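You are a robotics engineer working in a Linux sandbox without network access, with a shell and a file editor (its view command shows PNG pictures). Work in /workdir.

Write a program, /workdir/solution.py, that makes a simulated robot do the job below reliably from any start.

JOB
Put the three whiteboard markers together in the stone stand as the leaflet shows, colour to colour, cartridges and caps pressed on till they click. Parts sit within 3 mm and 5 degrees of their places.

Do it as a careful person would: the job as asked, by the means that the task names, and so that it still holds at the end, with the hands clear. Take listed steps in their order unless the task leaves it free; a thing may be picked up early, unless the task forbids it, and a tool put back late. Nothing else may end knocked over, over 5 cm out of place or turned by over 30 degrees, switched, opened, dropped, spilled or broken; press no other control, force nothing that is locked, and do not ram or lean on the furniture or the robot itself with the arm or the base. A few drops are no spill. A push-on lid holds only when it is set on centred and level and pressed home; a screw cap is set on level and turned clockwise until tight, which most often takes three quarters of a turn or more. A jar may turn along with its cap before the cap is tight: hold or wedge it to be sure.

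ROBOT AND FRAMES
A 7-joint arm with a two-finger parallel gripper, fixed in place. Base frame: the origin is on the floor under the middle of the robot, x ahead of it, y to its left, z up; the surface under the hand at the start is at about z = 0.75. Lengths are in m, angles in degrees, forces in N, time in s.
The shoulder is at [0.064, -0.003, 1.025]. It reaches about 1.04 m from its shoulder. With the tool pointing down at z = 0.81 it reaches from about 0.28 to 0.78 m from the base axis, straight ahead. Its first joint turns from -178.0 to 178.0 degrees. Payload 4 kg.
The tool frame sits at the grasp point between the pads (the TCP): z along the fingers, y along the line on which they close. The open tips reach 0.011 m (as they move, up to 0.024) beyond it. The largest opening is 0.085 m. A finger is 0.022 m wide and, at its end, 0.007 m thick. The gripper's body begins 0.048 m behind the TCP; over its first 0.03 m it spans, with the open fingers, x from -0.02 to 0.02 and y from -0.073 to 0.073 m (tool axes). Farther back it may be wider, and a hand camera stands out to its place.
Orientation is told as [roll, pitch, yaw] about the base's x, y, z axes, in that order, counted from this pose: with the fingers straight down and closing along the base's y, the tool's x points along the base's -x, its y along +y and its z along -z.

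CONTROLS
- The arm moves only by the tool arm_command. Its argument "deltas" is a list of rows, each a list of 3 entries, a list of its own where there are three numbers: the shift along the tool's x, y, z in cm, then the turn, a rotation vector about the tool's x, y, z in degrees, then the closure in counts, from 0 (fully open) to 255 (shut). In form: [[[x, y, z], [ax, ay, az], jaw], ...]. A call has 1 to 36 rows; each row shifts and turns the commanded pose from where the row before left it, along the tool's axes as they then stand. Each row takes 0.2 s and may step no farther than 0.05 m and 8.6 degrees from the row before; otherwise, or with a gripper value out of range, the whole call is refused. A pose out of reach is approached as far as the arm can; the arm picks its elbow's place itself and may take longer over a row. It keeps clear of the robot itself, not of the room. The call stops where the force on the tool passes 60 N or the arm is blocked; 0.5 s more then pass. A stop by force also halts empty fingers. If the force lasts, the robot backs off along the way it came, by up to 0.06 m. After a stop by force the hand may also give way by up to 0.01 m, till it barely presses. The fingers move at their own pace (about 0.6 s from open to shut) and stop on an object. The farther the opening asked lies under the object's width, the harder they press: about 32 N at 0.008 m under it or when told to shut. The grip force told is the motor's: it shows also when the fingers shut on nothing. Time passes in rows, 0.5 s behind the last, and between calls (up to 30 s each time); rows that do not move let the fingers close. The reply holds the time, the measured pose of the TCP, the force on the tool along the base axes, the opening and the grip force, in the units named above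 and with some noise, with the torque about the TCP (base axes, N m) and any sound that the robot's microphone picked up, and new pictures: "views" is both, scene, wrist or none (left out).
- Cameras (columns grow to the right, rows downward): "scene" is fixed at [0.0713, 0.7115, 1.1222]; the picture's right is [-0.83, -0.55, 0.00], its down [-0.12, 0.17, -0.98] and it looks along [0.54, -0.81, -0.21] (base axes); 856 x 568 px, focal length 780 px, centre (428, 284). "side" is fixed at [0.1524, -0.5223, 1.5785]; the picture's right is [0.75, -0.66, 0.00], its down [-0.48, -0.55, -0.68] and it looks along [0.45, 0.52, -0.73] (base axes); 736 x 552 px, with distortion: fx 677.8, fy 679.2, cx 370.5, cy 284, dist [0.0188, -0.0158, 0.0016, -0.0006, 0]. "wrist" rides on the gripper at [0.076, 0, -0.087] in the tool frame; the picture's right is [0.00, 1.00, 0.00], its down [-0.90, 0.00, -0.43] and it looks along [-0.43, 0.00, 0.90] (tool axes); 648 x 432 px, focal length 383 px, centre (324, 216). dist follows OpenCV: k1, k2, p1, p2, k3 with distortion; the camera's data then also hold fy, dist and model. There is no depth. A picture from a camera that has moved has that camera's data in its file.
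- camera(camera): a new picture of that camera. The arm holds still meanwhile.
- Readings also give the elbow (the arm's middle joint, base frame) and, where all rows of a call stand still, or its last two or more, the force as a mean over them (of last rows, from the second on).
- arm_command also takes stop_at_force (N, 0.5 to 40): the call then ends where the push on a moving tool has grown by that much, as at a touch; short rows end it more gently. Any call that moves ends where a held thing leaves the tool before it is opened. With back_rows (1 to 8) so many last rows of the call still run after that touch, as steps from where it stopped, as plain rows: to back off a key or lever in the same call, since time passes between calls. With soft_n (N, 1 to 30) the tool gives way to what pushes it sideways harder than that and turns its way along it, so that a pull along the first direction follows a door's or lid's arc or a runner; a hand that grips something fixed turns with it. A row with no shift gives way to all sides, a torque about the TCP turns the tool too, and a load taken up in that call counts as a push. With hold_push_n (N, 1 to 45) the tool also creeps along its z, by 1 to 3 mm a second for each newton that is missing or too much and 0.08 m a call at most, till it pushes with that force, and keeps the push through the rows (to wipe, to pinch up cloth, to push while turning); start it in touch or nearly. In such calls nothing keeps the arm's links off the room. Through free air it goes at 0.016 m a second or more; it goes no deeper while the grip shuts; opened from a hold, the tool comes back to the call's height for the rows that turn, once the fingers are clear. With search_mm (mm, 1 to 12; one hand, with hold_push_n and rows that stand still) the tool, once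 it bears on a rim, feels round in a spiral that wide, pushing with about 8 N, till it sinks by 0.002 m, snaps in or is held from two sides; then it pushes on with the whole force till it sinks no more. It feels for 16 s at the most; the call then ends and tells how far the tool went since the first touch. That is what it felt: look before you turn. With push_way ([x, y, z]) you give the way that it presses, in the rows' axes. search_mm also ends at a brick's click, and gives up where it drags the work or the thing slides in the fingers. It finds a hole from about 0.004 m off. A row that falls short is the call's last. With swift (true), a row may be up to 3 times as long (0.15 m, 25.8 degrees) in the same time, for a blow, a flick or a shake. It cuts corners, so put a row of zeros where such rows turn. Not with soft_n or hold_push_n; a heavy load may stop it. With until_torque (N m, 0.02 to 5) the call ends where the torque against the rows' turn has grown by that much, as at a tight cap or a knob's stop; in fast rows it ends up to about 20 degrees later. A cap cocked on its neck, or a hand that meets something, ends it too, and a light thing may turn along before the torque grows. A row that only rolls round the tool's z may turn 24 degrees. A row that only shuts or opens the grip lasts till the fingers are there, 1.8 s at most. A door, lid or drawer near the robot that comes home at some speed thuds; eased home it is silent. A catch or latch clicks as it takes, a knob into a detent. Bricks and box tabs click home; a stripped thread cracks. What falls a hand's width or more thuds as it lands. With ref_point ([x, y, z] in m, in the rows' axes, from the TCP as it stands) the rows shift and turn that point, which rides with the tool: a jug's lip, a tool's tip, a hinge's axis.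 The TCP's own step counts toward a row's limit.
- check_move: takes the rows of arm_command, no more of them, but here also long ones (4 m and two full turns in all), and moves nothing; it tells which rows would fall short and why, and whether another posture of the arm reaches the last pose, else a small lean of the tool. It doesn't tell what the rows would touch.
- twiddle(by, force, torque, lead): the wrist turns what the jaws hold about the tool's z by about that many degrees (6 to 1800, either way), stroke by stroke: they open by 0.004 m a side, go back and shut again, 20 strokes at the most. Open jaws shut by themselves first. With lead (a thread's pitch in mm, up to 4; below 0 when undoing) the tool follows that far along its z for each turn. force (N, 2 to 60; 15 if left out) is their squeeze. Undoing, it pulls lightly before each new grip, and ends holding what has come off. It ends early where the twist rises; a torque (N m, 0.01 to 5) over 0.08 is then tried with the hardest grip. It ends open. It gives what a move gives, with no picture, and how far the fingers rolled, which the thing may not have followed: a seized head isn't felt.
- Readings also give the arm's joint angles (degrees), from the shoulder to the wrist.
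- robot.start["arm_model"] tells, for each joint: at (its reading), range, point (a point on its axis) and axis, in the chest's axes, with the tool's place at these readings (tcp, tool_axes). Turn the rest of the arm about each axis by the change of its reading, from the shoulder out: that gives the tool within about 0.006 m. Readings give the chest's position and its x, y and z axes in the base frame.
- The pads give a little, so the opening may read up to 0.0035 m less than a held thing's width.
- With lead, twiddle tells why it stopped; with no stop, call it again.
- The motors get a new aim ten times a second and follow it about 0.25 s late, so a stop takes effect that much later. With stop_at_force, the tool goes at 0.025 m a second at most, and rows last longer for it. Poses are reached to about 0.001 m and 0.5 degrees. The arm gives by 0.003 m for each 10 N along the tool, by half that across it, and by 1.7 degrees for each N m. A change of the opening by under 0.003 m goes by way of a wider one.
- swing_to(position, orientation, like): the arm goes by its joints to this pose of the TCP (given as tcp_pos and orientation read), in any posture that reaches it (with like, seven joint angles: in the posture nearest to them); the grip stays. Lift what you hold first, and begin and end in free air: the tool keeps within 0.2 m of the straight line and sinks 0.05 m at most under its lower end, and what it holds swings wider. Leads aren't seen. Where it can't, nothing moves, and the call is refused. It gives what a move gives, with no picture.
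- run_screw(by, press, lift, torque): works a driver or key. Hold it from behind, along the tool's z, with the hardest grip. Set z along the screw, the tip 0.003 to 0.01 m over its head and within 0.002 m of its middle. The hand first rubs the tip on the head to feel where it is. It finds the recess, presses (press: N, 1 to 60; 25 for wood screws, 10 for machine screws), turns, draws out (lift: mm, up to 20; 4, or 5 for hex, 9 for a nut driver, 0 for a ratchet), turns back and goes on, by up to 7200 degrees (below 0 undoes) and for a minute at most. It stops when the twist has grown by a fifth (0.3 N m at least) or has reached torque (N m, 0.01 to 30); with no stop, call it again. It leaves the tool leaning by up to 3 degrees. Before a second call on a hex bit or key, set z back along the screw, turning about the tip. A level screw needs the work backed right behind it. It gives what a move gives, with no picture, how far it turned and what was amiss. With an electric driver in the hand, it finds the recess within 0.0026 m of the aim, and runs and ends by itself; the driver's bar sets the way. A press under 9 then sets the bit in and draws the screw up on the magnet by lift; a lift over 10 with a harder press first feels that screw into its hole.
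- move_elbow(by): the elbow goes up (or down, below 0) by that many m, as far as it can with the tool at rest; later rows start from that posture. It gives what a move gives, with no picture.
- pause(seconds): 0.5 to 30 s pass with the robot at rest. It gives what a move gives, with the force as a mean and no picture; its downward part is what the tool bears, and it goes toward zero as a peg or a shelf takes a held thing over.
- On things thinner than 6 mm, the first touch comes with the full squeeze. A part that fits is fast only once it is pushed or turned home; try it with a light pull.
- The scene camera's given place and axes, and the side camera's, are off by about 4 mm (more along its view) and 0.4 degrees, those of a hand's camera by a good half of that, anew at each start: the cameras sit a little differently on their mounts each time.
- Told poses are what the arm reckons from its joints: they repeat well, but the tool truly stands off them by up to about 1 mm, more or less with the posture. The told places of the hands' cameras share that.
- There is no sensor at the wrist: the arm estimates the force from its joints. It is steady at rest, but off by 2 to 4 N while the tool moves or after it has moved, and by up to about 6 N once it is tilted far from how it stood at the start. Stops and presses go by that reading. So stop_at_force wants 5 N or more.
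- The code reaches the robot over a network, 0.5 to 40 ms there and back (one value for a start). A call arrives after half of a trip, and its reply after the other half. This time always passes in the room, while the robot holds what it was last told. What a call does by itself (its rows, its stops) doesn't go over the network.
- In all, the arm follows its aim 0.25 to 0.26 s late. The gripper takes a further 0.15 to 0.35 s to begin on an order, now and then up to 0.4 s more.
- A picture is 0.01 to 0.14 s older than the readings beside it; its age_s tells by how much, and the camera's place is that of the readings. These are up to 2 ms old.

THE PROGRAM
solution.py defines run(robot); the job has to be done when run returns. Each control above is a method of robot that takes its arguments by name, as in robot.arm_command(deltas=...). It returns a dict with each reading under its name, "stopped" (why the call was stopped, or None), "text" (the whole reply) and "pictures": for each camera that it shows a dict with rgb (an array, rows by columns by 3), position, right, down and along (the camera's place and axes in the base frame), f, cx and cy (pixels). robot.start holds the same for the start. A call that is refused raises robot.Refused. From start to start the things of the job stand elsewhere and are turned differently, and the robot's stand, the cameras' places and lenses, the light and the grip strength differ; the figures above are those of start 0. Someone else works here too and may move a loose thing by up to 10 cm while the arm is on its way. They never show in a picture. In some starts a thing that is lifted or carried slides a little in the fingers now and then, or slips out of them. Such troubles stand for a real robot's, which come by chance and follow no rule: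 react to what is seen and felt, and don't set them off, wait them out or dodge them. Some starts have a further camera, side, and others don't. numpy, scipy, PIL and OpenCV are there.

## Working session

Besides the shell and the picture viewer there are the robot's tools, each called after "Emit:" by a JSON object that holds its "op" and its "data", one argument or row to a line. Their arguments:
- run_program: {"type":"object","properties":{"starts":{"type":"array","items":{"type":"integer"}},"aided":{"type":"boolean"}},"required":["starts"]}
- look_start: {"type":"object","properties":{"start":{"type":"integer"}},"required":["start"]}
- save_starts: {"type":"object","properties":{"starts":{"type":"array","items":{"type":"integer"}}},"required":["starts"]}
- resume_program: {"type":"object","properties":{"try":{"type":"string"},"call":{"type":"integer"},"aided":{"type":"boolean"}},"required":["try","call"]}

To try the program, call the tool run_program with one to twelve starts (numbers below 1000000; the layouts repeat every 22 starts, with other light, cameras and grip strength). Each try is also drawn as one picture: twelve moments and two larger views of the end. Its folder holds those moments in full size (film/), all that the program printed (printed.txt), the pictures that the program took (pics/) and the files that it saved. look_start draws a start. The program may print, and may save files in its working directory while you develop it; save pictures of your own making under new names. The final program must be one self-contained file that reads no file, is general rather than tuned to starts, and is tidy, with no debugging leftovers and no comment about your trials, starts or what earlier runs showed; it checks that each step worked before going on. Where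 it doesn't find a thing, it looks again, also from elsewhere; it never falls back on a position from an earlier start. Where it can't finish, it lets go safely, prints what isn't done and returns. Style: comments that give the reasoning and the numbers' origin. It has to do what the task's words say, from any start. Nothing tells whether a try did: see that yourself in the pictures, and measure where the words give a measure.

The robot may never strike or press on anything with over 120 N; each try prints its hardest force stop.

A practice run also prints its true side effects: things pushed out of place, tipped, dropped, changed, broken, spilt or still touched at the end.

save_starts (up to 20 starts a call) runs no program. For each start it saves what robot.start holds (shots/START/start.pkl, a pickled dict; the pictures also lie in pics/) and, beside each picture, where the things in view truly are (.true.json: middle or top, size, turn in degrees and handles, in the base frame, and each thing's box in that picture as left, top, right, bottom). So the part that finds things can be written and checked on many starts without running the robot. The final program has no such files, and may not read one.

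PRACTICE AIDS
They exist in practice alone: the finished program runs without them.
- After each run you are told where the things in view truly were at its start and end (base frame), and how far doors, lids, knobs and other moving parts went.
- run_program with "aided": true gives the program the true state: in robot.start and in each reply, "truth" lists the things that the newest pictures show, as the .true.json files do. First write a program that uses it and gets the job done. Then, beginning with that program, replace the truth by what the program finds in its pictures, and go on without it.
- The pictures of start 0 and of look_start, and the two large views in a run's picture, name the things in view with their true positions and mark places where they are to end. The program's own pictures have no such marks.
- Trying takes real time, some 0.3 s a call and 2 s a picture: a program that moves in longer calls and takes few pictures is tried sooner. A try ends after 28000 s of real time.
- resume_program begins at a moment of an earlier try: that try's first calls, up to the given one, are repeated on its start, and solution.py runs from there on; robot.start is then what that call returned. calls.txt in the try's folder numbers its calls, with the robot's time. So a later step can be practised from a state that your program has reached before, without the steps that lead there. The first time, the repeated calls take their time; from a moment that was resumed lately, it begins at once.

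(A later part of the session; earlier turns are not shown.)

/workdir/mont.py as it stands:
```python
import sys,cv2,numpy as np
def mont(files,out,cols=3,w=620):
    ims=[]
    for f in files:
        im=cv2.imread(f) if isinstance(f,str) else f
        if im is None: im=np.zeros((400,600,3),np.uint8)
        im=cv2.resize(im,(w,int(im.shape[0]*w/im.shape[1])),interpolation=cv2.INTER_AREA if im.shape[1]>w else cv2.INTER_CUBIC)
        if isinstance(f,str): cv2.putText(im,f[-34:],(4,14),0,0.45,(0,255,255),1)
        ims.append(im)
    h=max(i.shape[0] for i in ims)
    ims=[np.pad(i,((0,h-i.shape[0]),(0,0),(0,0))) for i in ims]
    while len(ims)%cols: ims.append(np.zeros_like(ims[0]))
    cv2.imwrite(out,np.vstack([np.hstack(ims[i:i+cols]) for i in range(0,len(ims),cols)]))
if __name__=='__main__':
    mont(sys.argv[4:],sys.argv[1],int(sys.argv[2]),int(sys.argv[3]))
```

View /workdir/pics/leaf.png

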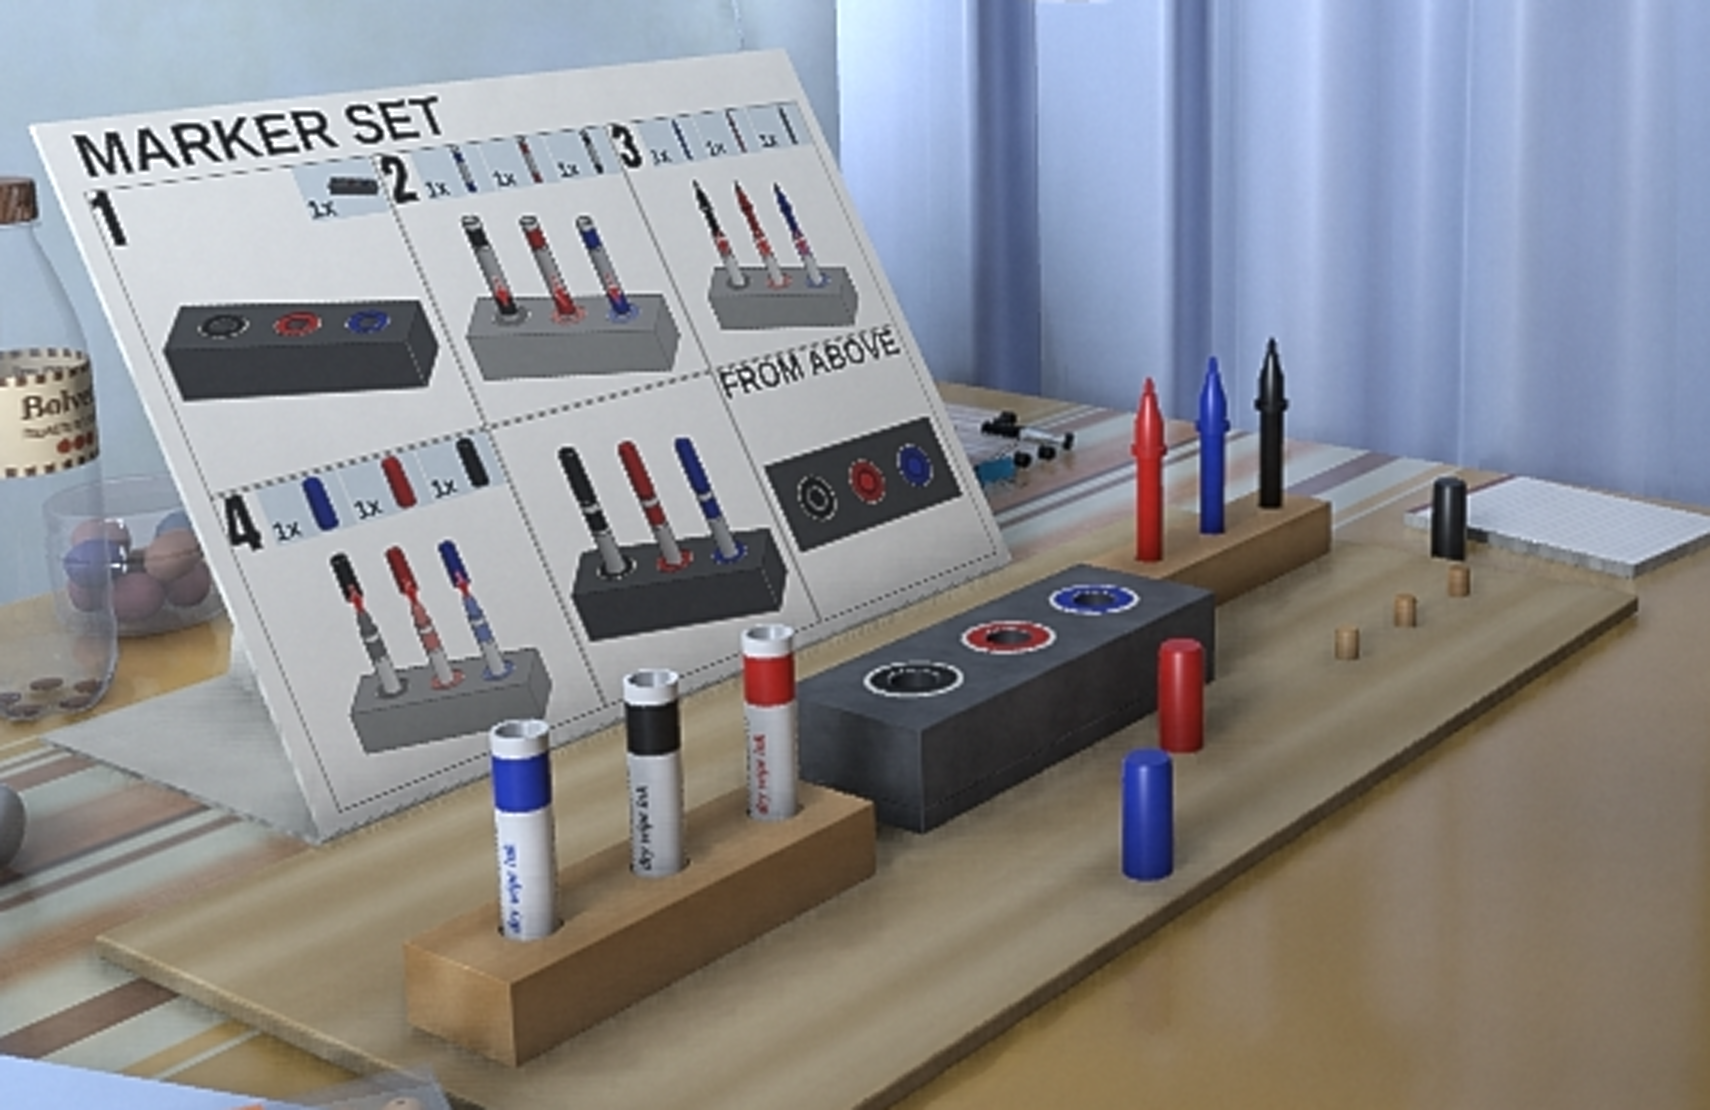

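View /workdir/pics/m1.png

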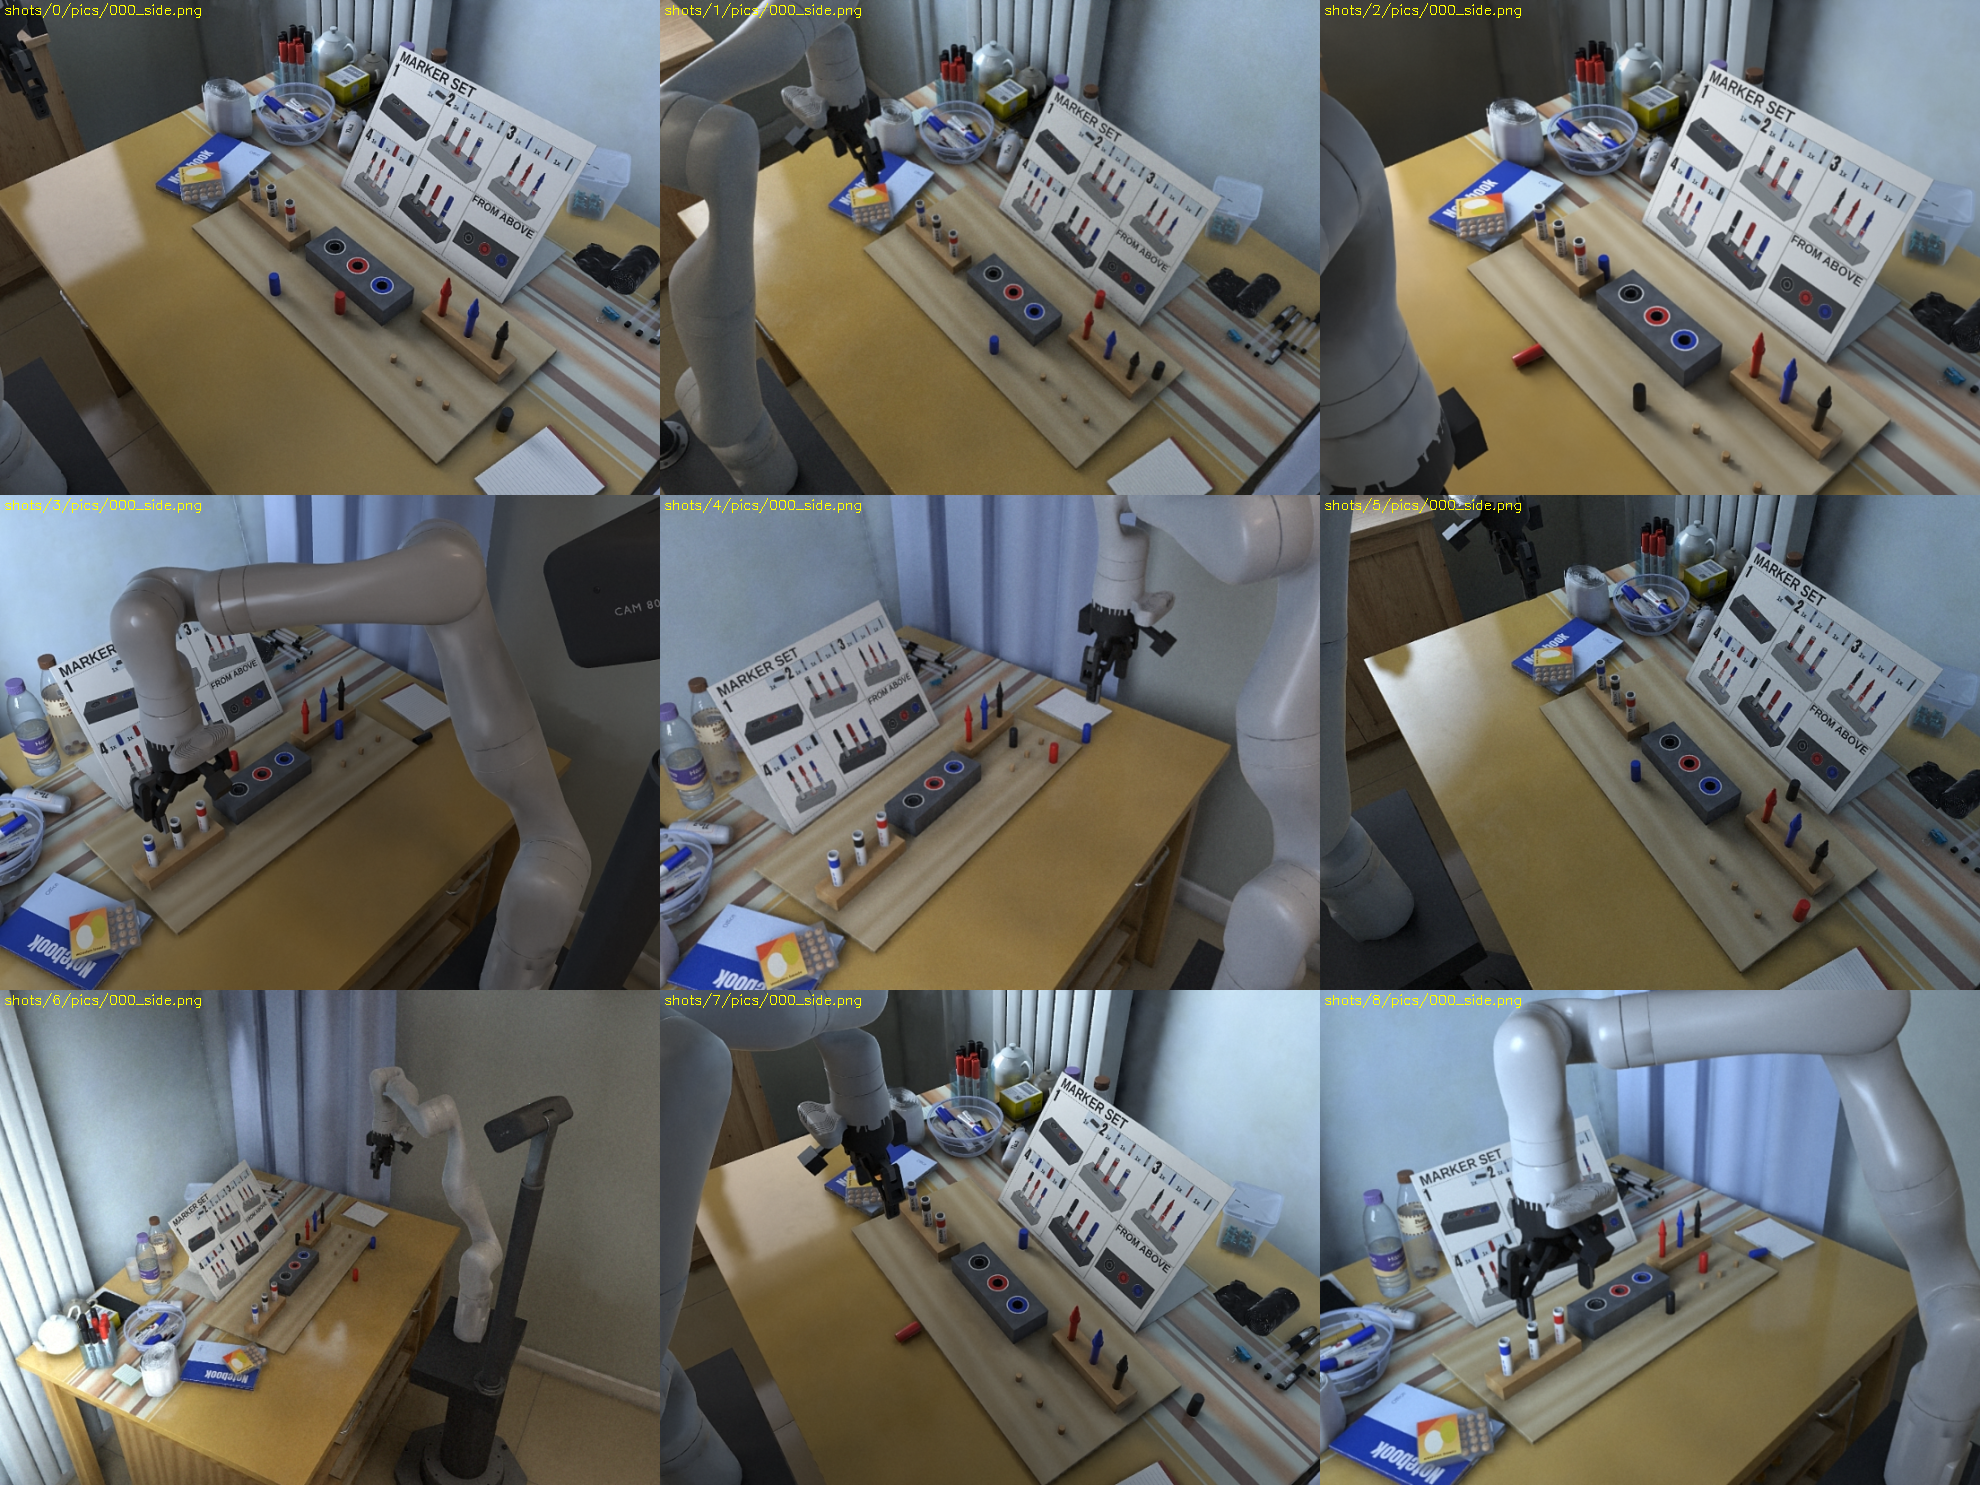

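```bash
cd /workdir; cat > tab.py <<'E'
import json,glob,pickle,os
for s in range(22):
    th={}
    for f in glob.glob(f'shots/{s}/pics/*.true.json'):
        for t in json.load(open(f))['things']:
            if 'bead' not in t['name']: th[t['name']]=t
    st=pickle.load(open(f'shots/{s}/start.pkl','rb'))
    b=th.get('black marker barrel',{}).get('centre')
    c=th.get('blue ink cartridge',{}).get('centre')
    print('==',s,st['tcp_pos'],list(st['pictures']),st['pictures']['wrist']['f'],'blackbarrel',b,'bluecart',c, [round(float(x),2) for x in st['pictures']['scene']['position']])
    for n in sorted(th,key=lambda n:n.split()[-1]):
        t=th[n]
        if 'barrel' in n or 'cartridge' in n:
            if t.get('yaw')!=-90 or t.get('tilt')!=0: print('   !!',t)
            continue
        if 'cap' in n: print('   ',n,t['centre'],t['yaw'],t['tilt'],t['foot_top_z'],'rel',[round(t['centre'][i]-b[i]+(0.63,0.195)[i],3) for i in (0,1)])
        else: print('   ',{k:v for k,v in t.items() if k!='box'})
E
python3 tab.py | sed 's/np.float64//g'; python3 mont.py pics/m1.png 3 660 $(for i in 9 10 11 12 13 14 15 16 17 18 19 20 21; do echo shots/$i/pics/000_side.png; done)
```

```text
== 0 [0.3238, 0.3272, 1.1081] ['scene', 'wrist', 'side'] 383.3 blackbarrel [0.63, 0.195, 0.806] bluecart [0.69, -0.235, 0.817] [0.07, 0.71, 1.12]
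    black ribbed cap [0.624, -0.363, 0.772] -175.0 0 [0.75, 0.793] rel [0.624, -0.363]
    red ribbed cap [0.583, -0.049, 0.781] -164.0 0 [0.759, 0.802] rel [0.583, -0.049]
    blue ribbed cap [0.526, 0.057, 0.781] 3.0 0 [0.759, 0.802] rel [0.526, 0.057]
== 1 [0.4232, 0.1786, 1.1124] ['scene', 'wrist', 'side'] 383.3 blackbarrel [0.58, 0.195, 0.806] bluecart [0.64, -0.235, 0.817] [0.4, 0.76, 1.1]
    black ribbed cap [0.693, -0.314, 0.781] -16.0 0 [0.759, 0.802] rel [0.743, -0.314]
    red ribbed cap [0.728, -0.135, 0.781] 123.0 0 [0.759, 0.802] rel [0.778, -0.135]
    blue ribbed cap [0.501, -0.076, 0.781] -156.0 0 [0.759, 0.802] rel [0.551, -0.076]
== 2 [0.3305, -0.3029, 1.0697] ['scene', 'wrist', 'side'] 383.3 blackbarrel [0.73, 0.145, 0.806] bluecart [0.79, -0.285, 0.817] [0.29, 0.69, 1.08]
    black ribbed cap [0.648, -0.151, 0.781] -141.0 0 [0.759, 0.802] rel [0.548, -0.101]
    red ribbed cap [0.579, 0.024, 0.759] -109.0 91 [0.749, 0.77] rel [0.479, 0.074]
    blue ribbed cap [0.766, 0.079, 0.781] 140.0 0 [0.759, 0.802] rel [0.666, 0.129]
== 3 [0.4864, 0.2413, 1.0284] ['scene', 'wrist', 'side'] 383.3 blackbarrel [0.63, 0.195, 0.806] bluecart [0.69, -0.235, 0.817] [0.41, 0.74, 1.16]
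    black ribbed cap [0.514, -0.363, 0.759] 168.0 91 [0.747, 0.771] rel [0.514, -0.363]
    red ribbed cap [0.737, -0.019, 0.781] 64.0 0 [0.759, 0.802] rel [0.737, -0.019]
    blue ribbed cap [0.649, -0.24, 0.781] 31.0 0 [0.759, 0.802] rel [0.649, -0.24]
== 4 [0.4298, -0.2503, 1.0591] ['scene', 'wrist', 'side'] 383.3 blackbarrel [0.68, 0.095, 0.806] bluecart [0.74, -0.335, 0.817] [0.43, 0.61, 1.14]
    {'name': 'marker work board', 'centre': [0.7, -0.12, 0.768], 'size': [0.64, 0.29, 0.037], 'yaw': -90.0, 'tilt': 0, 'foot_top_z': [0.75, 0.787]}
    black ribbed cap [0.675, -0.35, 0.781] 121.0 0 [0.759, 0.802] rel [0.625, -0.25]
    red ribbed cap [0.578, -0.356, 0.781] 36.0 0 [0.759, 0.802] rel [0.528, -0.256]
    blue ribbed cap [0.562, -0.466, 0.772] -160.0 0 [0.75, 0.793] rel [0.512, -0.366]
    {'name': 'paper drawer', 'centre': [0.489, -0.298, 0.649], 'handles': [[0.304, -0.297, 0.665]], 'moves': 'slides', 'axis': [-1.0, 0.0, 0.0], 'now': 0.0, 'shut_open': [0.0, 0.3]}
    {'name': 'stone marker stand', 'centre': [0.7, -0.12, 0.78], 'size': [0.2, 0.074, 0.042], 'yaw': -90.0, 'tilt': 0, 'foot_top_z': [0.759, 0.801]}
== 5 [0.4755, 0.2639, 1.0392] ['scene', 'wrist', 'side'] 383.3 blackbarrel [0.58, 0.145, 0.806] bluecart [0.64, -0.285, 0.817] [0.37, 0.74, 1.09]
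    black ribbed cap [0.725, -0.208, 0.781] -6.0 0 [0.759, 0.802] rel [0.775, -0.158]
    red ribbed cap [0.581, -0.376, 0.781] 164.0 0 [0.759, 0.802] rel [0.631, -0.326]
    blue ribbed cap [0.52, -0.017, 0.781] 68.0 0 [0.759, 0.802] rel [0.57, 0.033]
    {'name': 'case lid', 'centre': [0.534, 0.331, 0.779], 'handles': [[0.497, 0.35, 0.779]], 'moves': 'turns', 'axis': [-0.89, 0.45, 0.0], 'pivot': [0.559, 0.379, 0.779], 'now': -0.0, 'shut_open': [0.0, 170.0]}
== 6 [0.4789, -0.2581, 1.0604] ['scene', 'wrist', 'side'] 383.3 blackbarrel [0.63, 0.245, 0.806] bluecart [0.69, -0.185, 0.817] [0.26, 1.1, 1.33]
    black ribbed cap [0.724, -0.121, 0.781] -82.0 0 [0.759, 0.802] rel [0.724, -0.171]
    red ribbed cap [0.466, -0.049, 0.772] -42.0 0 [0.75, 0.793] rel [0.466, -0.099]
    blue ribbed cap [0.486, -0.234, 0.772] 151.0 0 [0.75, 0.793] rel [0.486, -0.284]
    {'name': 'paper drawer', 'centre': [0.439, -0.148, 0.649], 'handles': [[0.254, -0.148, 0.665]], 'moves': 'slides', 'axis': [-1.0, 0.0, 0.0], 'now': 0.0, 'shut_open': [0.0, 0.3]}
    {'name': 'scribble pad', 'centre': [0.595, -0.4, 0.754], 'size': [0.105, 0.148, 0.008], 'yaw': -98.0, 'tilt': 0, 'foot_top_z': [0.75, 0.758]}
    {'name': 'stone marker stand', 'centre': [0.65, 0.03, 0.78], 'size': [0.2, 0.074, 0.042], 'yaw': -90.0, 'tilt': 0, 'foot_top_z': [0.759, 0.801]}
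== 7 [0.4427, 0.1239, 1.0256] ['scene', 'wrist', 'side'] 383.3 blackbarrel [0.58, 0.245, 0.806] bluecart [0.64, -0.185, 0.817] [0.29, 0.82, 1.19]
    {'name': 'marker work board', 'centre': [0.6, 0.03, 0.768], 'size': [0.64, 0.29, 0.037], 'yaw': -90.0, 'tilt': 0, 'foot_top_z': [0.75, 0.787]}
    black ribbed cap [0.728, -0.329, 0.772] -94.0 0 [0.75, 0.793] rel [0.778, -0.379]
    red ribbed cap [0.426, 0.057, 0.759] -89.0 91 [0.747, 0.771] rel [0.476, 0.007]
    blue ribbed cap [0.716, 0.107, 0.781] -126.0 0 [0.759, 0.802] rel [0.766, 0.057]
    {'name': 'stone marker stand', 'centre': [0.6, 0.03, 0.78], 'size': [0.2, 0.074, 0.042], 'yaw': -90.0, 'tilt': 0, 'foot_top_z': [0.759, 0.801]}
== 8 [0.4399, 0.3262, 1.0517] ['scene', 'wrist', 'side'] 383.3 blackbarrel [0.63, 0.245, 0.806] bluecart [0.69, -0.185, 0.817] [0.03, -0.54, 1.27]
    black ribbed cap [0.573, -0.029, 0.781] 20.0 0 [0.759, 0.802] rel [0.573, -0.079]
    red ribbed cap [0.618, -0.178, 0.781] -115.0 0 [0.759, 0.802] rel [0.618, -0.228]
    blue ribbed cap [0.574, -0.31, 0.764] 30.0 78 [0.748, 0.779] rel [0.574, -0.36]
== 9 [0.5433, 0.0052, 1.0152] ['scene', 'wrist', 'side'] 383.3 blackbarrel [0.68, 0.195, 0.806] bluecart [0.74, -0.235, 0.817] [0.05, 0.99, 1.17]
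    {'name': 'marker work board', 'centre': [0.7, -0.02, 0.768], 'size': [0.64, 0.29, 0.037], 'yaw': -90.0, 'tilt': 0, 'foot_top_z': [0.75, 0.787]}
    black ribbed cap [0.694, -0.363, 0.772] 50.0 0 [0.75, 0.793] rel [0.644, -0.363]
    red ribbed cap [0.523, -0.274, 0.772] 112.0 0 [0.75, 0.793] rel [0.473, -0.274]
    blue ribbed cap [0.663, -0.209, 0.781] -80.0 0 [0.759, 0.802] rel [0.613, -0.209]
    {'name': 'paper drawer', 'centre': [0.489, -0.198, 0.649], 'handles': [[0.304, -0.198, 0.665]], 'moves': 'slides', 'axis': [-1.0, 0.0, 0.0], 'now': 0.0, 'shut_open': [0.0, 0.3]}
    {'name': 'stone marker stand', 'centre': [0.7, -0.02, 0.78], 'size': [0.2, 0.074, 0.042], 'yaw': -90.0, 'tilt': 0, 'foot_top_z': [0.759, 0.801]}
== 10 [0.4323, -0.3285, 1.0611] ['scene', 'wrist', 'side'] 383.3 blackbarrel [0.63, 0.195, 0.806] bluecart [0.69, -0.235, 0.817] [0.41, 0.72, 1.22]
    black ribbed cap [0.63, -0.247, 0.781] 171.0 0 [0.759, 0.802] rel [0.63, -0.247]
    red ribbed cap [0.737, -0.362, 0.759] -2.0 91 [0.745, 0.773] rel [0.737, -0.362]
    blue ribbed cap [0.746, 0.087, 0.781] 41.0 0 [0.759, 0.802] rel [0.746, 0.087]
    {'name': 'scribble pad', 'centre': [0.595, -0.45, 0.754], 'size': [0.105, 0.148, 0.008], 'yaw': -98.0, 'tilt': 0, 'foot_top_z': [0.75, 0.758]}
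== 11 [0.4476, 0.09, 1.0551] ['scene', 'wrist', 'side'] 383.3 blackbarrel [0.63, 0.195, 0.806] bluecart [0.69, -0.235, 0.817] [0.1, -0.57, 1.27]
    {'name': 'marker work board', 'centre': [0.65, -0.02, 0.768], 'size': [0.64, 0.29, 0.037], 'yaw': -90.0, 'tilt': 0, 'foot_top_z': [0.75, 0.787]}
    black ribbed cap [0.727, -0.076, 0.781] 62.0 0 [0.759, 0.802] rel [0.727, -0.076]
    red ribbed cap [0.584, 0.089, 0.781] -112.0 0 [0.759, 0.802] rel [0.584, 0.089]
    blue ribbed cap [0.557, 0.151, 0.781] 166.0 0 [0.759, 0.802] rel [0.557, 0.151]
    {'name': 'stone marker stand', 'centre': [0.65, -0.02, 0.78], 'size': [0.2, 0.074, 0.042], 'yaw': -90.0, 'tilt': 0, 'foot_top_z': [0.759, 0.801]}
== 12 [0.3765, 0.2707, 1.1036] ['scene', 'wrist', 'side'] 383.3 blackbarrel [0.68, 0.245, 0.806] bluecart [0.74, -0.185, 0.817] [-0.28, 1.28, 1.25]
    black ribbed cap [0.68, -0.248, 0.781] -81.0 0 [0.759, 0.802] rel [0.63, -0.298]
    red ribbed cap [0.602, -0.082, 0.781] -37.0 0 [0.759, 0.802] rel [0.552, -0.132]
    blue ribbed cap [0.775, -0.222, 0.781] 68.0 0 [0.759, 0.802] rel [0.725, -0.272]
== 13 [0.4549, -0.0664, 1.0509] ['scene', 'wrist', 'side'] 383.3 blackbarrel [0.58, 0.195, 0.806] bluecart [0.64, -0.235, 0.817] [0.24, 0.68, 1.2]
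    {'name': 'marker work board', 'centre': [0.6, -0.02, 0.768], 'size': [0.64, 0.29, 0.037], 'yaw': -90.0, 'tilt': 0, 'foot_top_z': [0.75, 0.787]}
    black ribbed cap [0.545, -0.239, 0.781] 150.0 0 [0.759, 0.802] rel [0.595, -0.239]
    red ribbed cap [0.482, -0.216, 0.781] -172.0 0 [0.759, 0.802] rel [0.532, -0.216]
    blue ribbed cap [0.479, -0.337, 0.781] 83.0 0 [0.759, 0.802] rel [0.529, -0.337]
    {'name': 'marker leaflet', 'centre': [0.852, -0.01, 0.883], 'size': [0.42, 0.193, 0.265], 'yaw': -90.0, 'tilt': 0, 'foot_top_z': [0.75, 1.015]}
    {'name': 'stone marker stand', 'centre': [0.6, -0.02, 0.78], 'size': [0.2, 0.074, 0.042], 'yaw': -90.0, 'tilt': 0, 'foot_top_z': [0.759, 0.801]}
== 14 [0.2943, -0.3534, 1.0352] ['scene', 'wrist', 'side'] 383.3 blackbarrel [0.58, 0.145, 0.806] bluecart [0.64, -0.285, 0.817] [0.2, 0.61, 1.19]
    black ribbed cap [0.68, -0.293, 0.781] 152.0 0 [0.759, 0.802] rel [0.73, -0.243]
    red ribbed cap [0.731, -0.06, 0.781] -26.0 0 [0.759, 0.802] rel [0.781, -0.01]
    blue ribbed cap [0.535, -0.372, 0.781] 17.0 0 [0.759, 0.802] rel [0.585, -0.322]
    {'name': 'paper drawer', 'centre': [0.389, -0.248, 0.649], 'handles': [[0.204, -0.248, 0.665]], 'moves': 'slides', 'axis': [-1.0, 0.0, 0.0], 'now': 0.0, 'shut_open': [0.0, 0.3]}
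    {'name': 'scribble pad', 'centre': [0.545, -0.5, 0.754], 'size': [0.105, 0.148, 0.008], 'yaw': -98.0, 'tilt': 0, 'foot_top_z': [0.75, 0.758]}
== 15 [0.4286, 0.1155, 1.1029] ['scene', 'wrist', 'side'] 383.3 blackbarrel [0.63, 0.095, 0.806] bluecart [0.69, -0.335, 0.817] [0.42, 0.6, 1.25]
    black ribbed cap [0.572, -0.191, 0.781] -142.0 0 [0.759, 0.802] rel [0.572, -0.091]
    red ribbed cap [0.546, -0.147, 0.781] 102.0 0 [0.759, 0.802] rel [0.546, -0.047]
    blue ribbed cap [0.777, -0.149, 0.781] 81.0 0 [0.759, 0.802] rel [0.777, -0.049]
== 16 [0.3496, 0.2989, 1.1007] ['scene', 'wrist', 'side'] 383.3 blackbarrel [0.58, 0.445, 0.806] bluecart [0.64, 0.015, 0.817] [0.29, 0.99, 1.14]
    {'name': 'marker work board', 'centre': [0.6, 0.23, 0.768], 'size': [0.64, 0.29, 0.037], 'yaw': -90.0, 'tilt': 0, 'foot_top_z': [0.75, 0.787]}
    black ribbed cap [0.714, -0.001, 0.781] 140.0 0 [0.759, 0.802] rel [0.764, -0.251]
    red ribbed cap [0.458, -0.114, 0.759] -18.0 91 [0.748, 0.77] rel [0.508, -0.364]
    blue ribbed cap [0.489, 0.066, 0.781] 28.0 0 [0.759, 0.802] rel [0.539, -0.184]
    {'name': 'stone marker stand', 'centre': [0.6, 0.23, 0.78], 'size': [0.2, 0.074, 0.042], 'yaw': -90.0, 'tilt': 0, 'foot_top_z': [0.759, 0.801]}
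== 17 [0.4423, -0.1262, 1.0481] ['scene', 'wrist', 'side'] 383.3 blackbarrel [0.63, 0.045, 0.806] bluecart [0.69, -0.385, 0.817] [0.18, 0.46, 1.22]
    {'name': 'marker work board', 'centre': [0.65, -0.17, 0.768], 'size': [0.64, 0.29, 0.037], 'yaw': -90.0, 'tilt': 0, 'foot_top_z': [0.75, 0.787]}
    black ribbed cap [0.572, -0.17, 0.781] -158.0 0 [0.759, 0.802] rel [0.572, -0.02]
    red ribbed cap [0.625, -0.416, 0.781] 120.0 0 [0.759, 0.802] rel [0.625, -0.266]
    blue ribbed cap [0.618, -0.368, 0.781] 47.0 0 [0.759, 0.802] rel [0.618, -0.218]
    {'name': 'stone marker stand', 'centre': [0.65, -0.17, 0.78], 'size': [0.2, 0.074, 0.042], 'yaw': -90.0, 'tilt': 0, 'foot_top_z': [0.759, 0.801]}
== 18 [0.4601, -0.0115, 1.041] ['scene', 'wrist', 'side'] 383.3 blackbarrel [0.73, 0.145, 0.806] bluecart [0.79, -0.285, 0.817] [0.04, 0.48, 1.13]
    {'name': 'marker work board', 'centre': [0.75, -0.07, 0.768], 'size': [0.64, 0.29, 0.037], 'yaw': -90.0, 'tilt': 0, 'foot_top_z': [0.75, 0.787]}
    black ribbed cap [0.576, -0.039, 0.772] -159.0 0 [0.75, 0.793] rel [0.476, 0.011]
    red ribbed cap [0.618, -0.073, 0.781] -18.0 0 [0.759, 0.802] rel [0.518, -0.023]
    blue ribbed cap [0.652, -0.068, 0.781] -177.0 0 [0.759, 0.802] rel [0.552, -0.018]
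    {'name': 'stone marker stand', 'centre': [0.75, -0.07, 0.78], 'size': [0.2, 0.074, 0.042], 'yaw': -90.0, 'tilt': 0, 'foot_top_z': [0.759, 0.801]}
== 19 [0.5151, 0.026, 1.0482] ['scene', 'wrist', 'side'] 383.3 blackbarrel [0.58, 0.145, 0.806] bluecart [0.64, -0.285, 0.817] [0.06, 0.55, 1.13]
    {'name': 'marker work board', 'centre': [0.6, -0.07, 0.768], 'size': [0.64, 0.29, 0.037], 'yaw': -90.0, 'tilt': 0, 'foot_top_z': [0.75, 0.787]}
    black ribbed cap [0.593, -0.245, 0.781] -145.0 0 [0.759, 0.802] rel [0.643, -0.195]
    red ribbed cap [0.715, -0.181, 0.781] -56.0 0 [0.759, 0.802] rel [0.765, -0.131]
    blue ribbed cap [0.705, -0.056, 0.781] 113.0 0 [0.759, 0.802] rel [0.755, -0.006]
    {'name': 'stone marker stand', 'centre': [0.6, -0.07, 0.78], 'size': [0.2, 0.074, 0.042], 'yaw': -90.0, 'tilt': 0, 'foot_top_z': [0.759, 0.801]}
== 20 [0.2167, 0.3072, 1.1063] ['scene', 'wrist', 'side'] 383.3 blackbarrel [0.58, 0.345, 0.806] bluecart [0.64, -0.085, 0.817] [0.29, 0.89, 1.14]
    black ribbed cap [0.724, 0.102, 0.781] -39.0 0 [0.759, 0.802] rel [0.774, -0.048]
    red ribbed cap [0.49, -0.056, 0.781] -116.0 0 [0.759, 0.802] rel [0.54, -0.206]
    blue ribbed cap [0.505, 0.108, 0.781] 55.0 0 [0.759, 0.802] rel [0.555, -0.042]
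== 21 [0.5426, 0.0292, 1.0135] ['scene', 'wrist', 'side'] 383.3 blackbarrel [0.58, 0.345, 0.806] bluecart [0.64, -0.085, 0.817] [0.0, 0.67, 1.21]
    {'name': 'marker work board', 'centre': [0.6, 0.13, 0.768], 'size': [0.64, 0.29, 0.037], 'yaw': -90.0, 'tilt': 0, 'foot_top_z': [0.75, 0.787]}
    black ribbed cap [0.582, -0.036, 0.781] 8.0 0 [0.759, 0.802] rel [0.632, -0.186]
    red ribbed cap [0.719, 0.024, 0.781] 48.0 0 [0.759, 0.802] rel [0.769, -0.126]
    blue ribbed cap [0.534, 0.028, 0.781] -106.0 0 [0.759, 0.802] rel [0.584, -0.122]
    {'name': 'paper drawer', 'centre': [0.389, -0.048, 0.649], 'handles': [[0.204, -0.048, 0.665]], 'moves': 'slides', 'axis': [-1.0, 0.0, 0.0], 'now': 0.0, 'shut_open': [0.0, 0.3]}
    {'name': 'marker leaflet', 'centre': [0.852, 0.14, 0.883], 'size': [0.42, 0.193, 0.265], 'yaw': -90.0, 'tilt': 0, 'foot_top_z': [0.75, 1.015]}
    {'name': 'scribble pad', 'centre': [0.545, -0.3, 0.754], 'size': [0.105, 0.148, 0.008], 'yaw': -98.0, 'tilt': 0, 'foot_top_z': [0.75, 0.758]}
    {'name': 'stone marker stand', 'centre': [0.6, 0.13, 0.78], 'size': [0.2, 0.074, 0.042], 'yaw': -90.0, 'tilt': 0, 'foot_top_z': [0.759, 0.801]}
```

View /workdir/pics/m1.png

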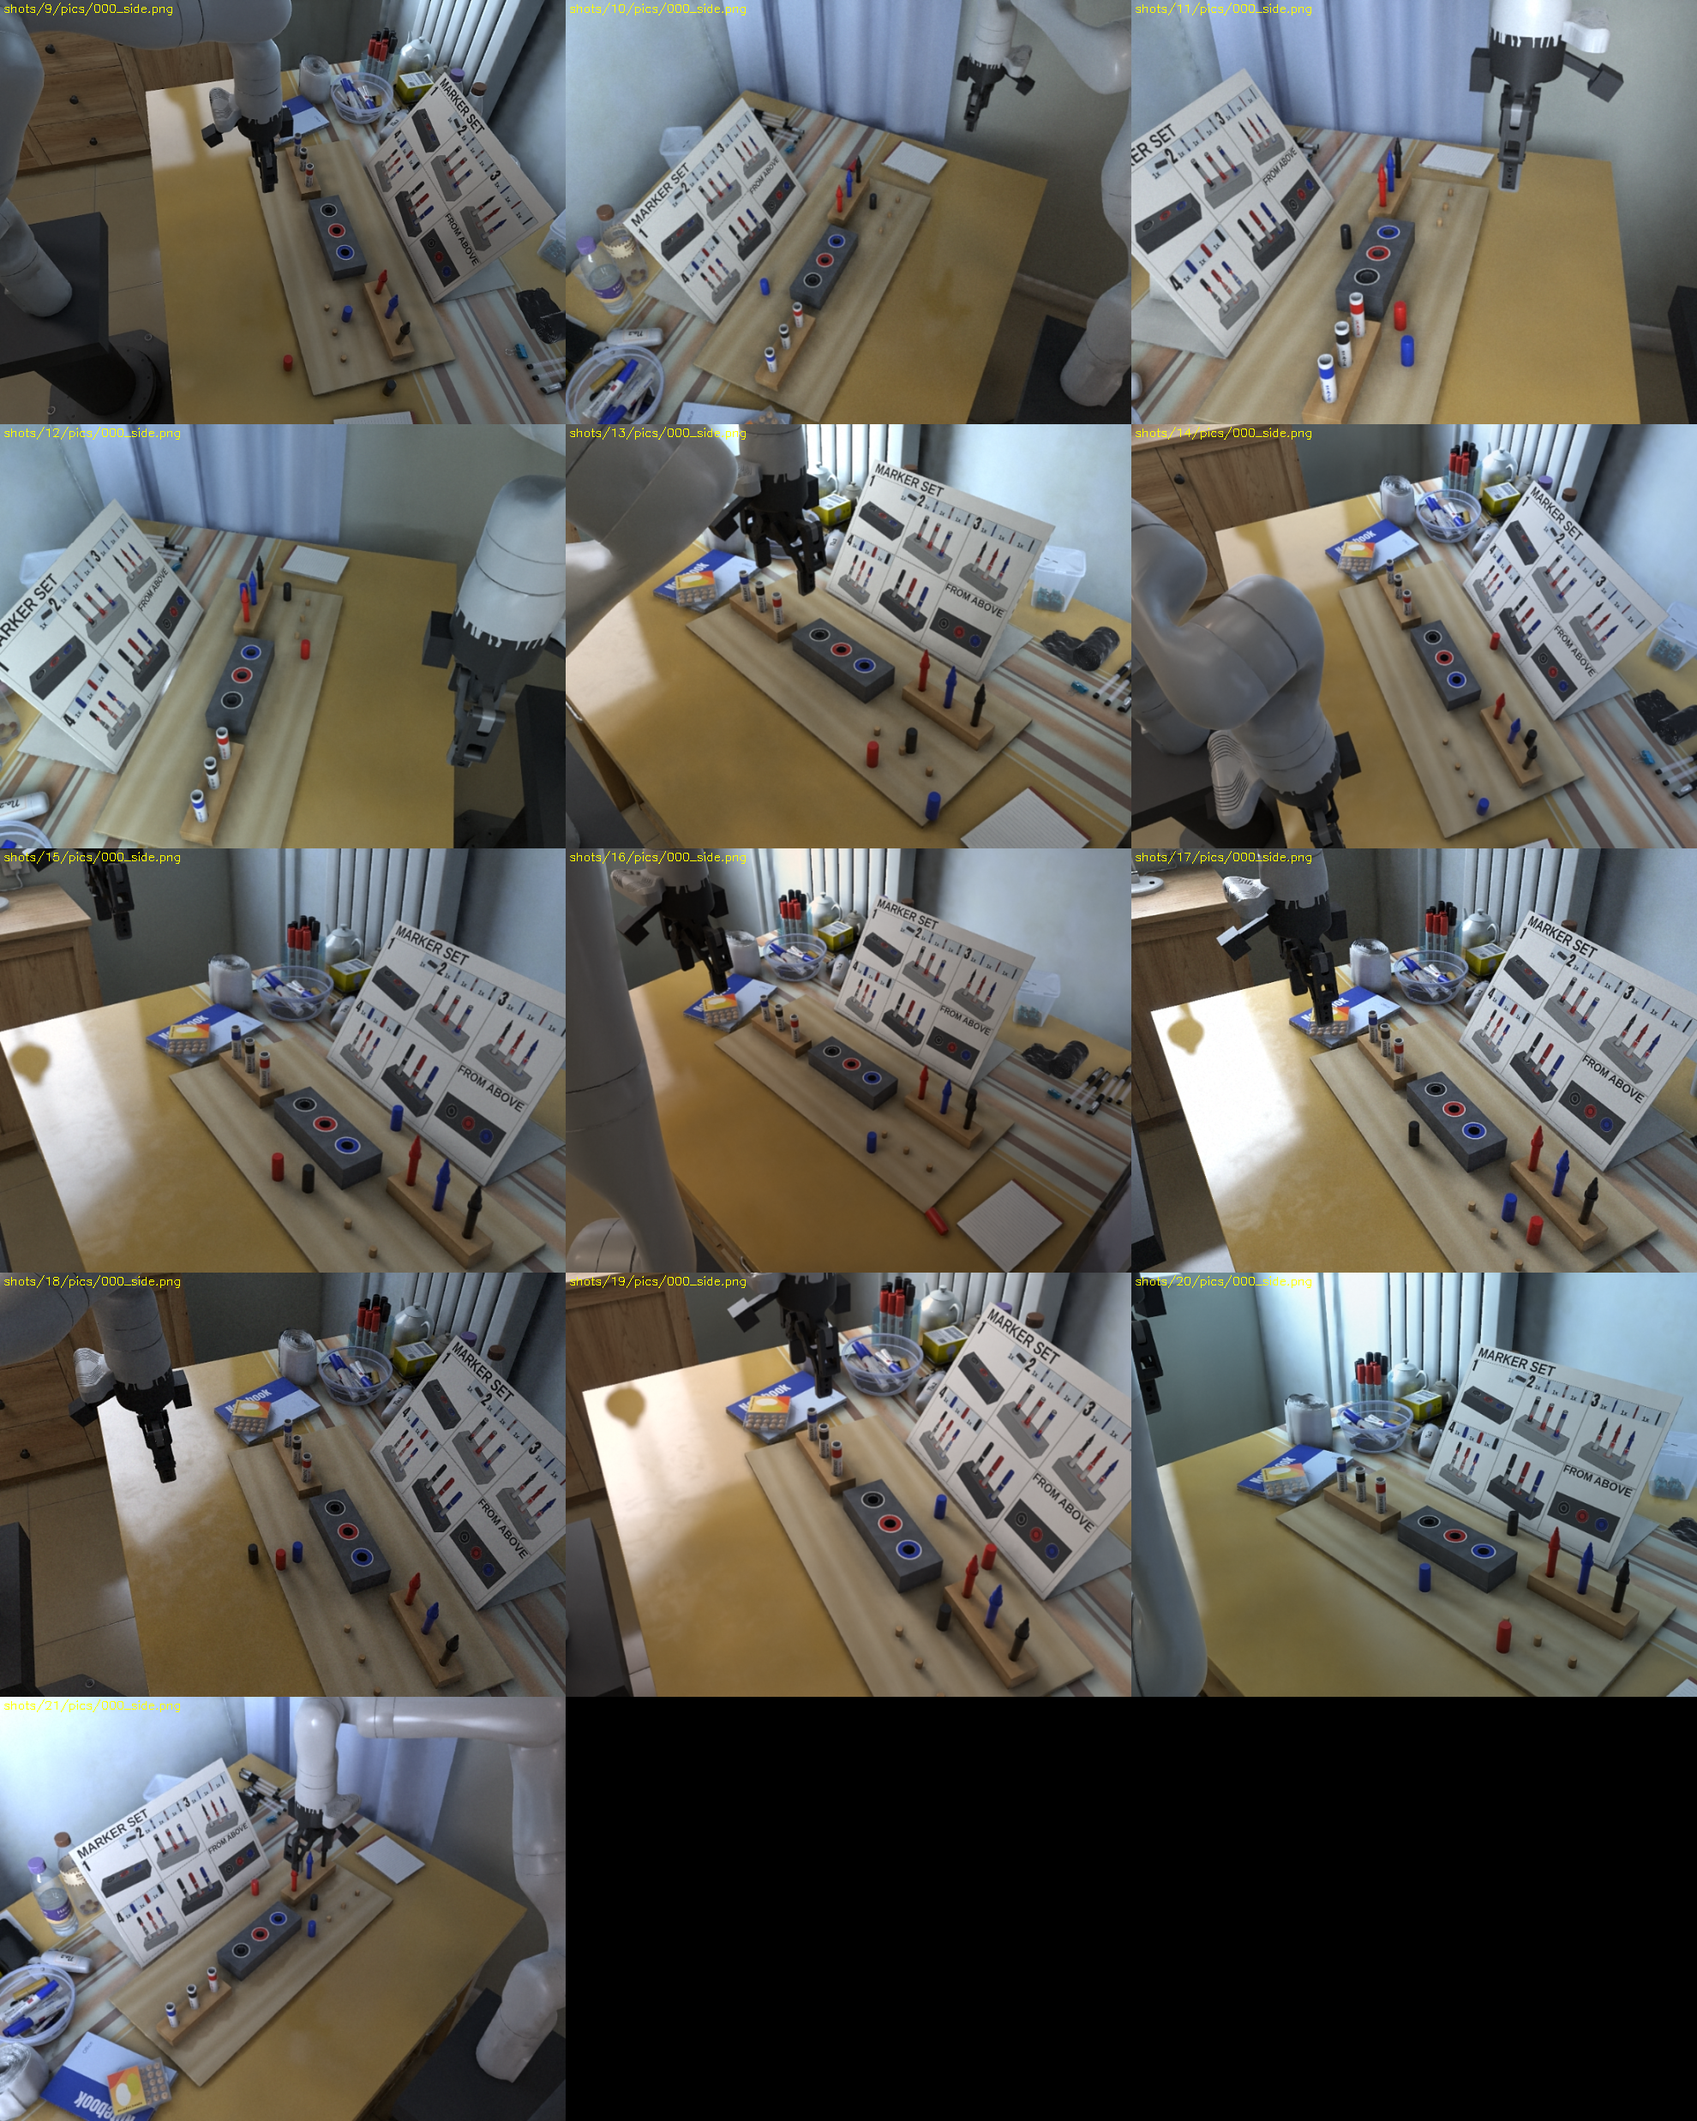

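```bash
cd /workdir; mkdir -p dev; cat > dev/lib0.py <<'E'
import numpy as np, cv2, pickle, time
from scipy.spatial.transform import Rotation as Rot
R0=np.diag([-1.,1.,-1.])
def ori(roll=0,pitch=0,yaw=0): return Rot.from_euler('xyz',[roll,pitch,yaw],degrees=True).as_matrix()@R0
def rpy(R): return Rot.from_matrix(R@R0).as_euler('xyz',degrees=True)
def jaw_for(gap): return int(np.clip(round(255*(1-gap/0.085)),0,255))
class Arm:
    def __init__(s,robot):
        s.r=robot; s.jaw=0; s.log=[]; s.take(robot.start)
    def take(s,rep,tag=''):
        s.last=rep; s.p=np.array(rep['tcp_pos']); s.R=ori(*rep['orientation'])
        s.log.append((tag,{k:v for k,v in rep.items()}))
        return rep
    def rows(s,p,R,step=0.04,turn=8.0,jaw=None,p0=None,R0_=None):
        p0=s.p if p0 is None else p0; Rc=s.R if R0_ is None else R0_
        rv=Rot.from_matrix(Rc.T@R).as_rotvec()
        n=int(max(1,np.ceil(np.linalg.norm(p-p0)/step),np.ceil(np.degrees(np.linalg.norm(rv))/turn)))
        out=[]
        for i in range(n):
            out.append([(Rc.T@(p-p0)/n*100).tolist(),np.degrees(rv/n).tolist(),s.jaw if jaw is None else jaw])
            Rc=Rc@Rot.from_rotvec(rv/n).as_matrix()
        return out
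    def move(s,p,R=None,step=0.04,tag='',**kw):
        p=np.array(p,float); R=s.R if R is None else R
        rows=s.rows(p,R,step)
        for i in range(0,len(rows),36):
            rep=s.take(s.r.arm_command(deltas=rows[i:i+36],**kw),tag)
            if rep['stopped']: break
        print(tag,'move',np.round(p,4),'err mm',np.round((s.p-p)*1000,1),'ang',np.round(np.degrees(Rot.from_matrix(R.T@s.R).as_rotvec()),2),'F',rep['wrist_force'],'gap',rep['finger_gap'],rep['grasp_force'],rep['stopped'],rep.get('sound'),'t',rep['time_s'])
        return rep
    def grip(s,jaw,n=1,tag='',**kw):
        s.jaw=jaw
        rep=s.take(s.r.arm_command(deltas=[[[0,0,0],[0,0,0],jaw]]*n,**kw),tag)
        print(tag,'grip',jaw,'gap',rep['finger_gap'],rep['grasp_force'],'F',rep['wrist_force'],rep['tcp_pos'],rep['stopped'])
        return rep
    def pic(s,cam='wrist',tag=''):
        return s.take(s.r.camera(camera=cam),tag)
    def save(s):
        pickle.dump(s.log,open('log.pkl','wb'))
E
cat > dev/e1.py <<'E'
def run(robot):
    a=Arm(robot)
    print([k for k in dir(robot) if not k.startswith('_')])
    r=a.move([0.45,0.0,1.1],ori()); print(r['text']); print(r.keys())
    r=a.move([0.45,0.0,1.1],ori()); 
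    r=a.move([0.45,0.0,1.1],ori()); 
    r=a.pic(); print(r['text']); print(r.keys())
    a.move([0.62,0.0,1.1],ori()); a.pic()
    a.move([0.62,0.0,1.0],ori(0,-30,0)); a.pic()
    a.move([0.65,-0.02,0.90],ori()); a.pic()
    a.move([0.65,-0.02,0.84],ori()); a.pic()
    a.move([0.65,-0.02,0.92],ori())
    a.move([0.63,0.195,0.90],ori()); a.pic()
    a.move([0.63,0.195,0.93],ori())
    a.move([0.69,-0.235,0.92],ori()); a.pic()
    a.move([0.58,-0.049,0.92],ori())
    a.move([0.58,-0.049,0.83],ori()); a.pic()
    for j in (50,100,150,170,190,210,230,255):
        a.grip(j)
        if j in (150,255): a.pic(); a.pic('scene'); a.pic('side')
    a.grip(0)
    a.move([0.58,-0.049,0.92],ori())
    for p,pitch in (([0.79,-0.34,0.86],0),([0.79,-0.34,0.86],-15),([0.79,-0.34,0.96],-15),([0.79,-0.34,0.96],-25),([0.75,-0.13,0.98],0)):
        rows=a.rows(np.array(p),ori(0,pitch,0))
        print(p,pitch,robot.check_move(deltas=rows)['text'])
    a.save()
E
cat dev/lib0.py dev/e1.py > solution.py
```

```text
(no output)
```

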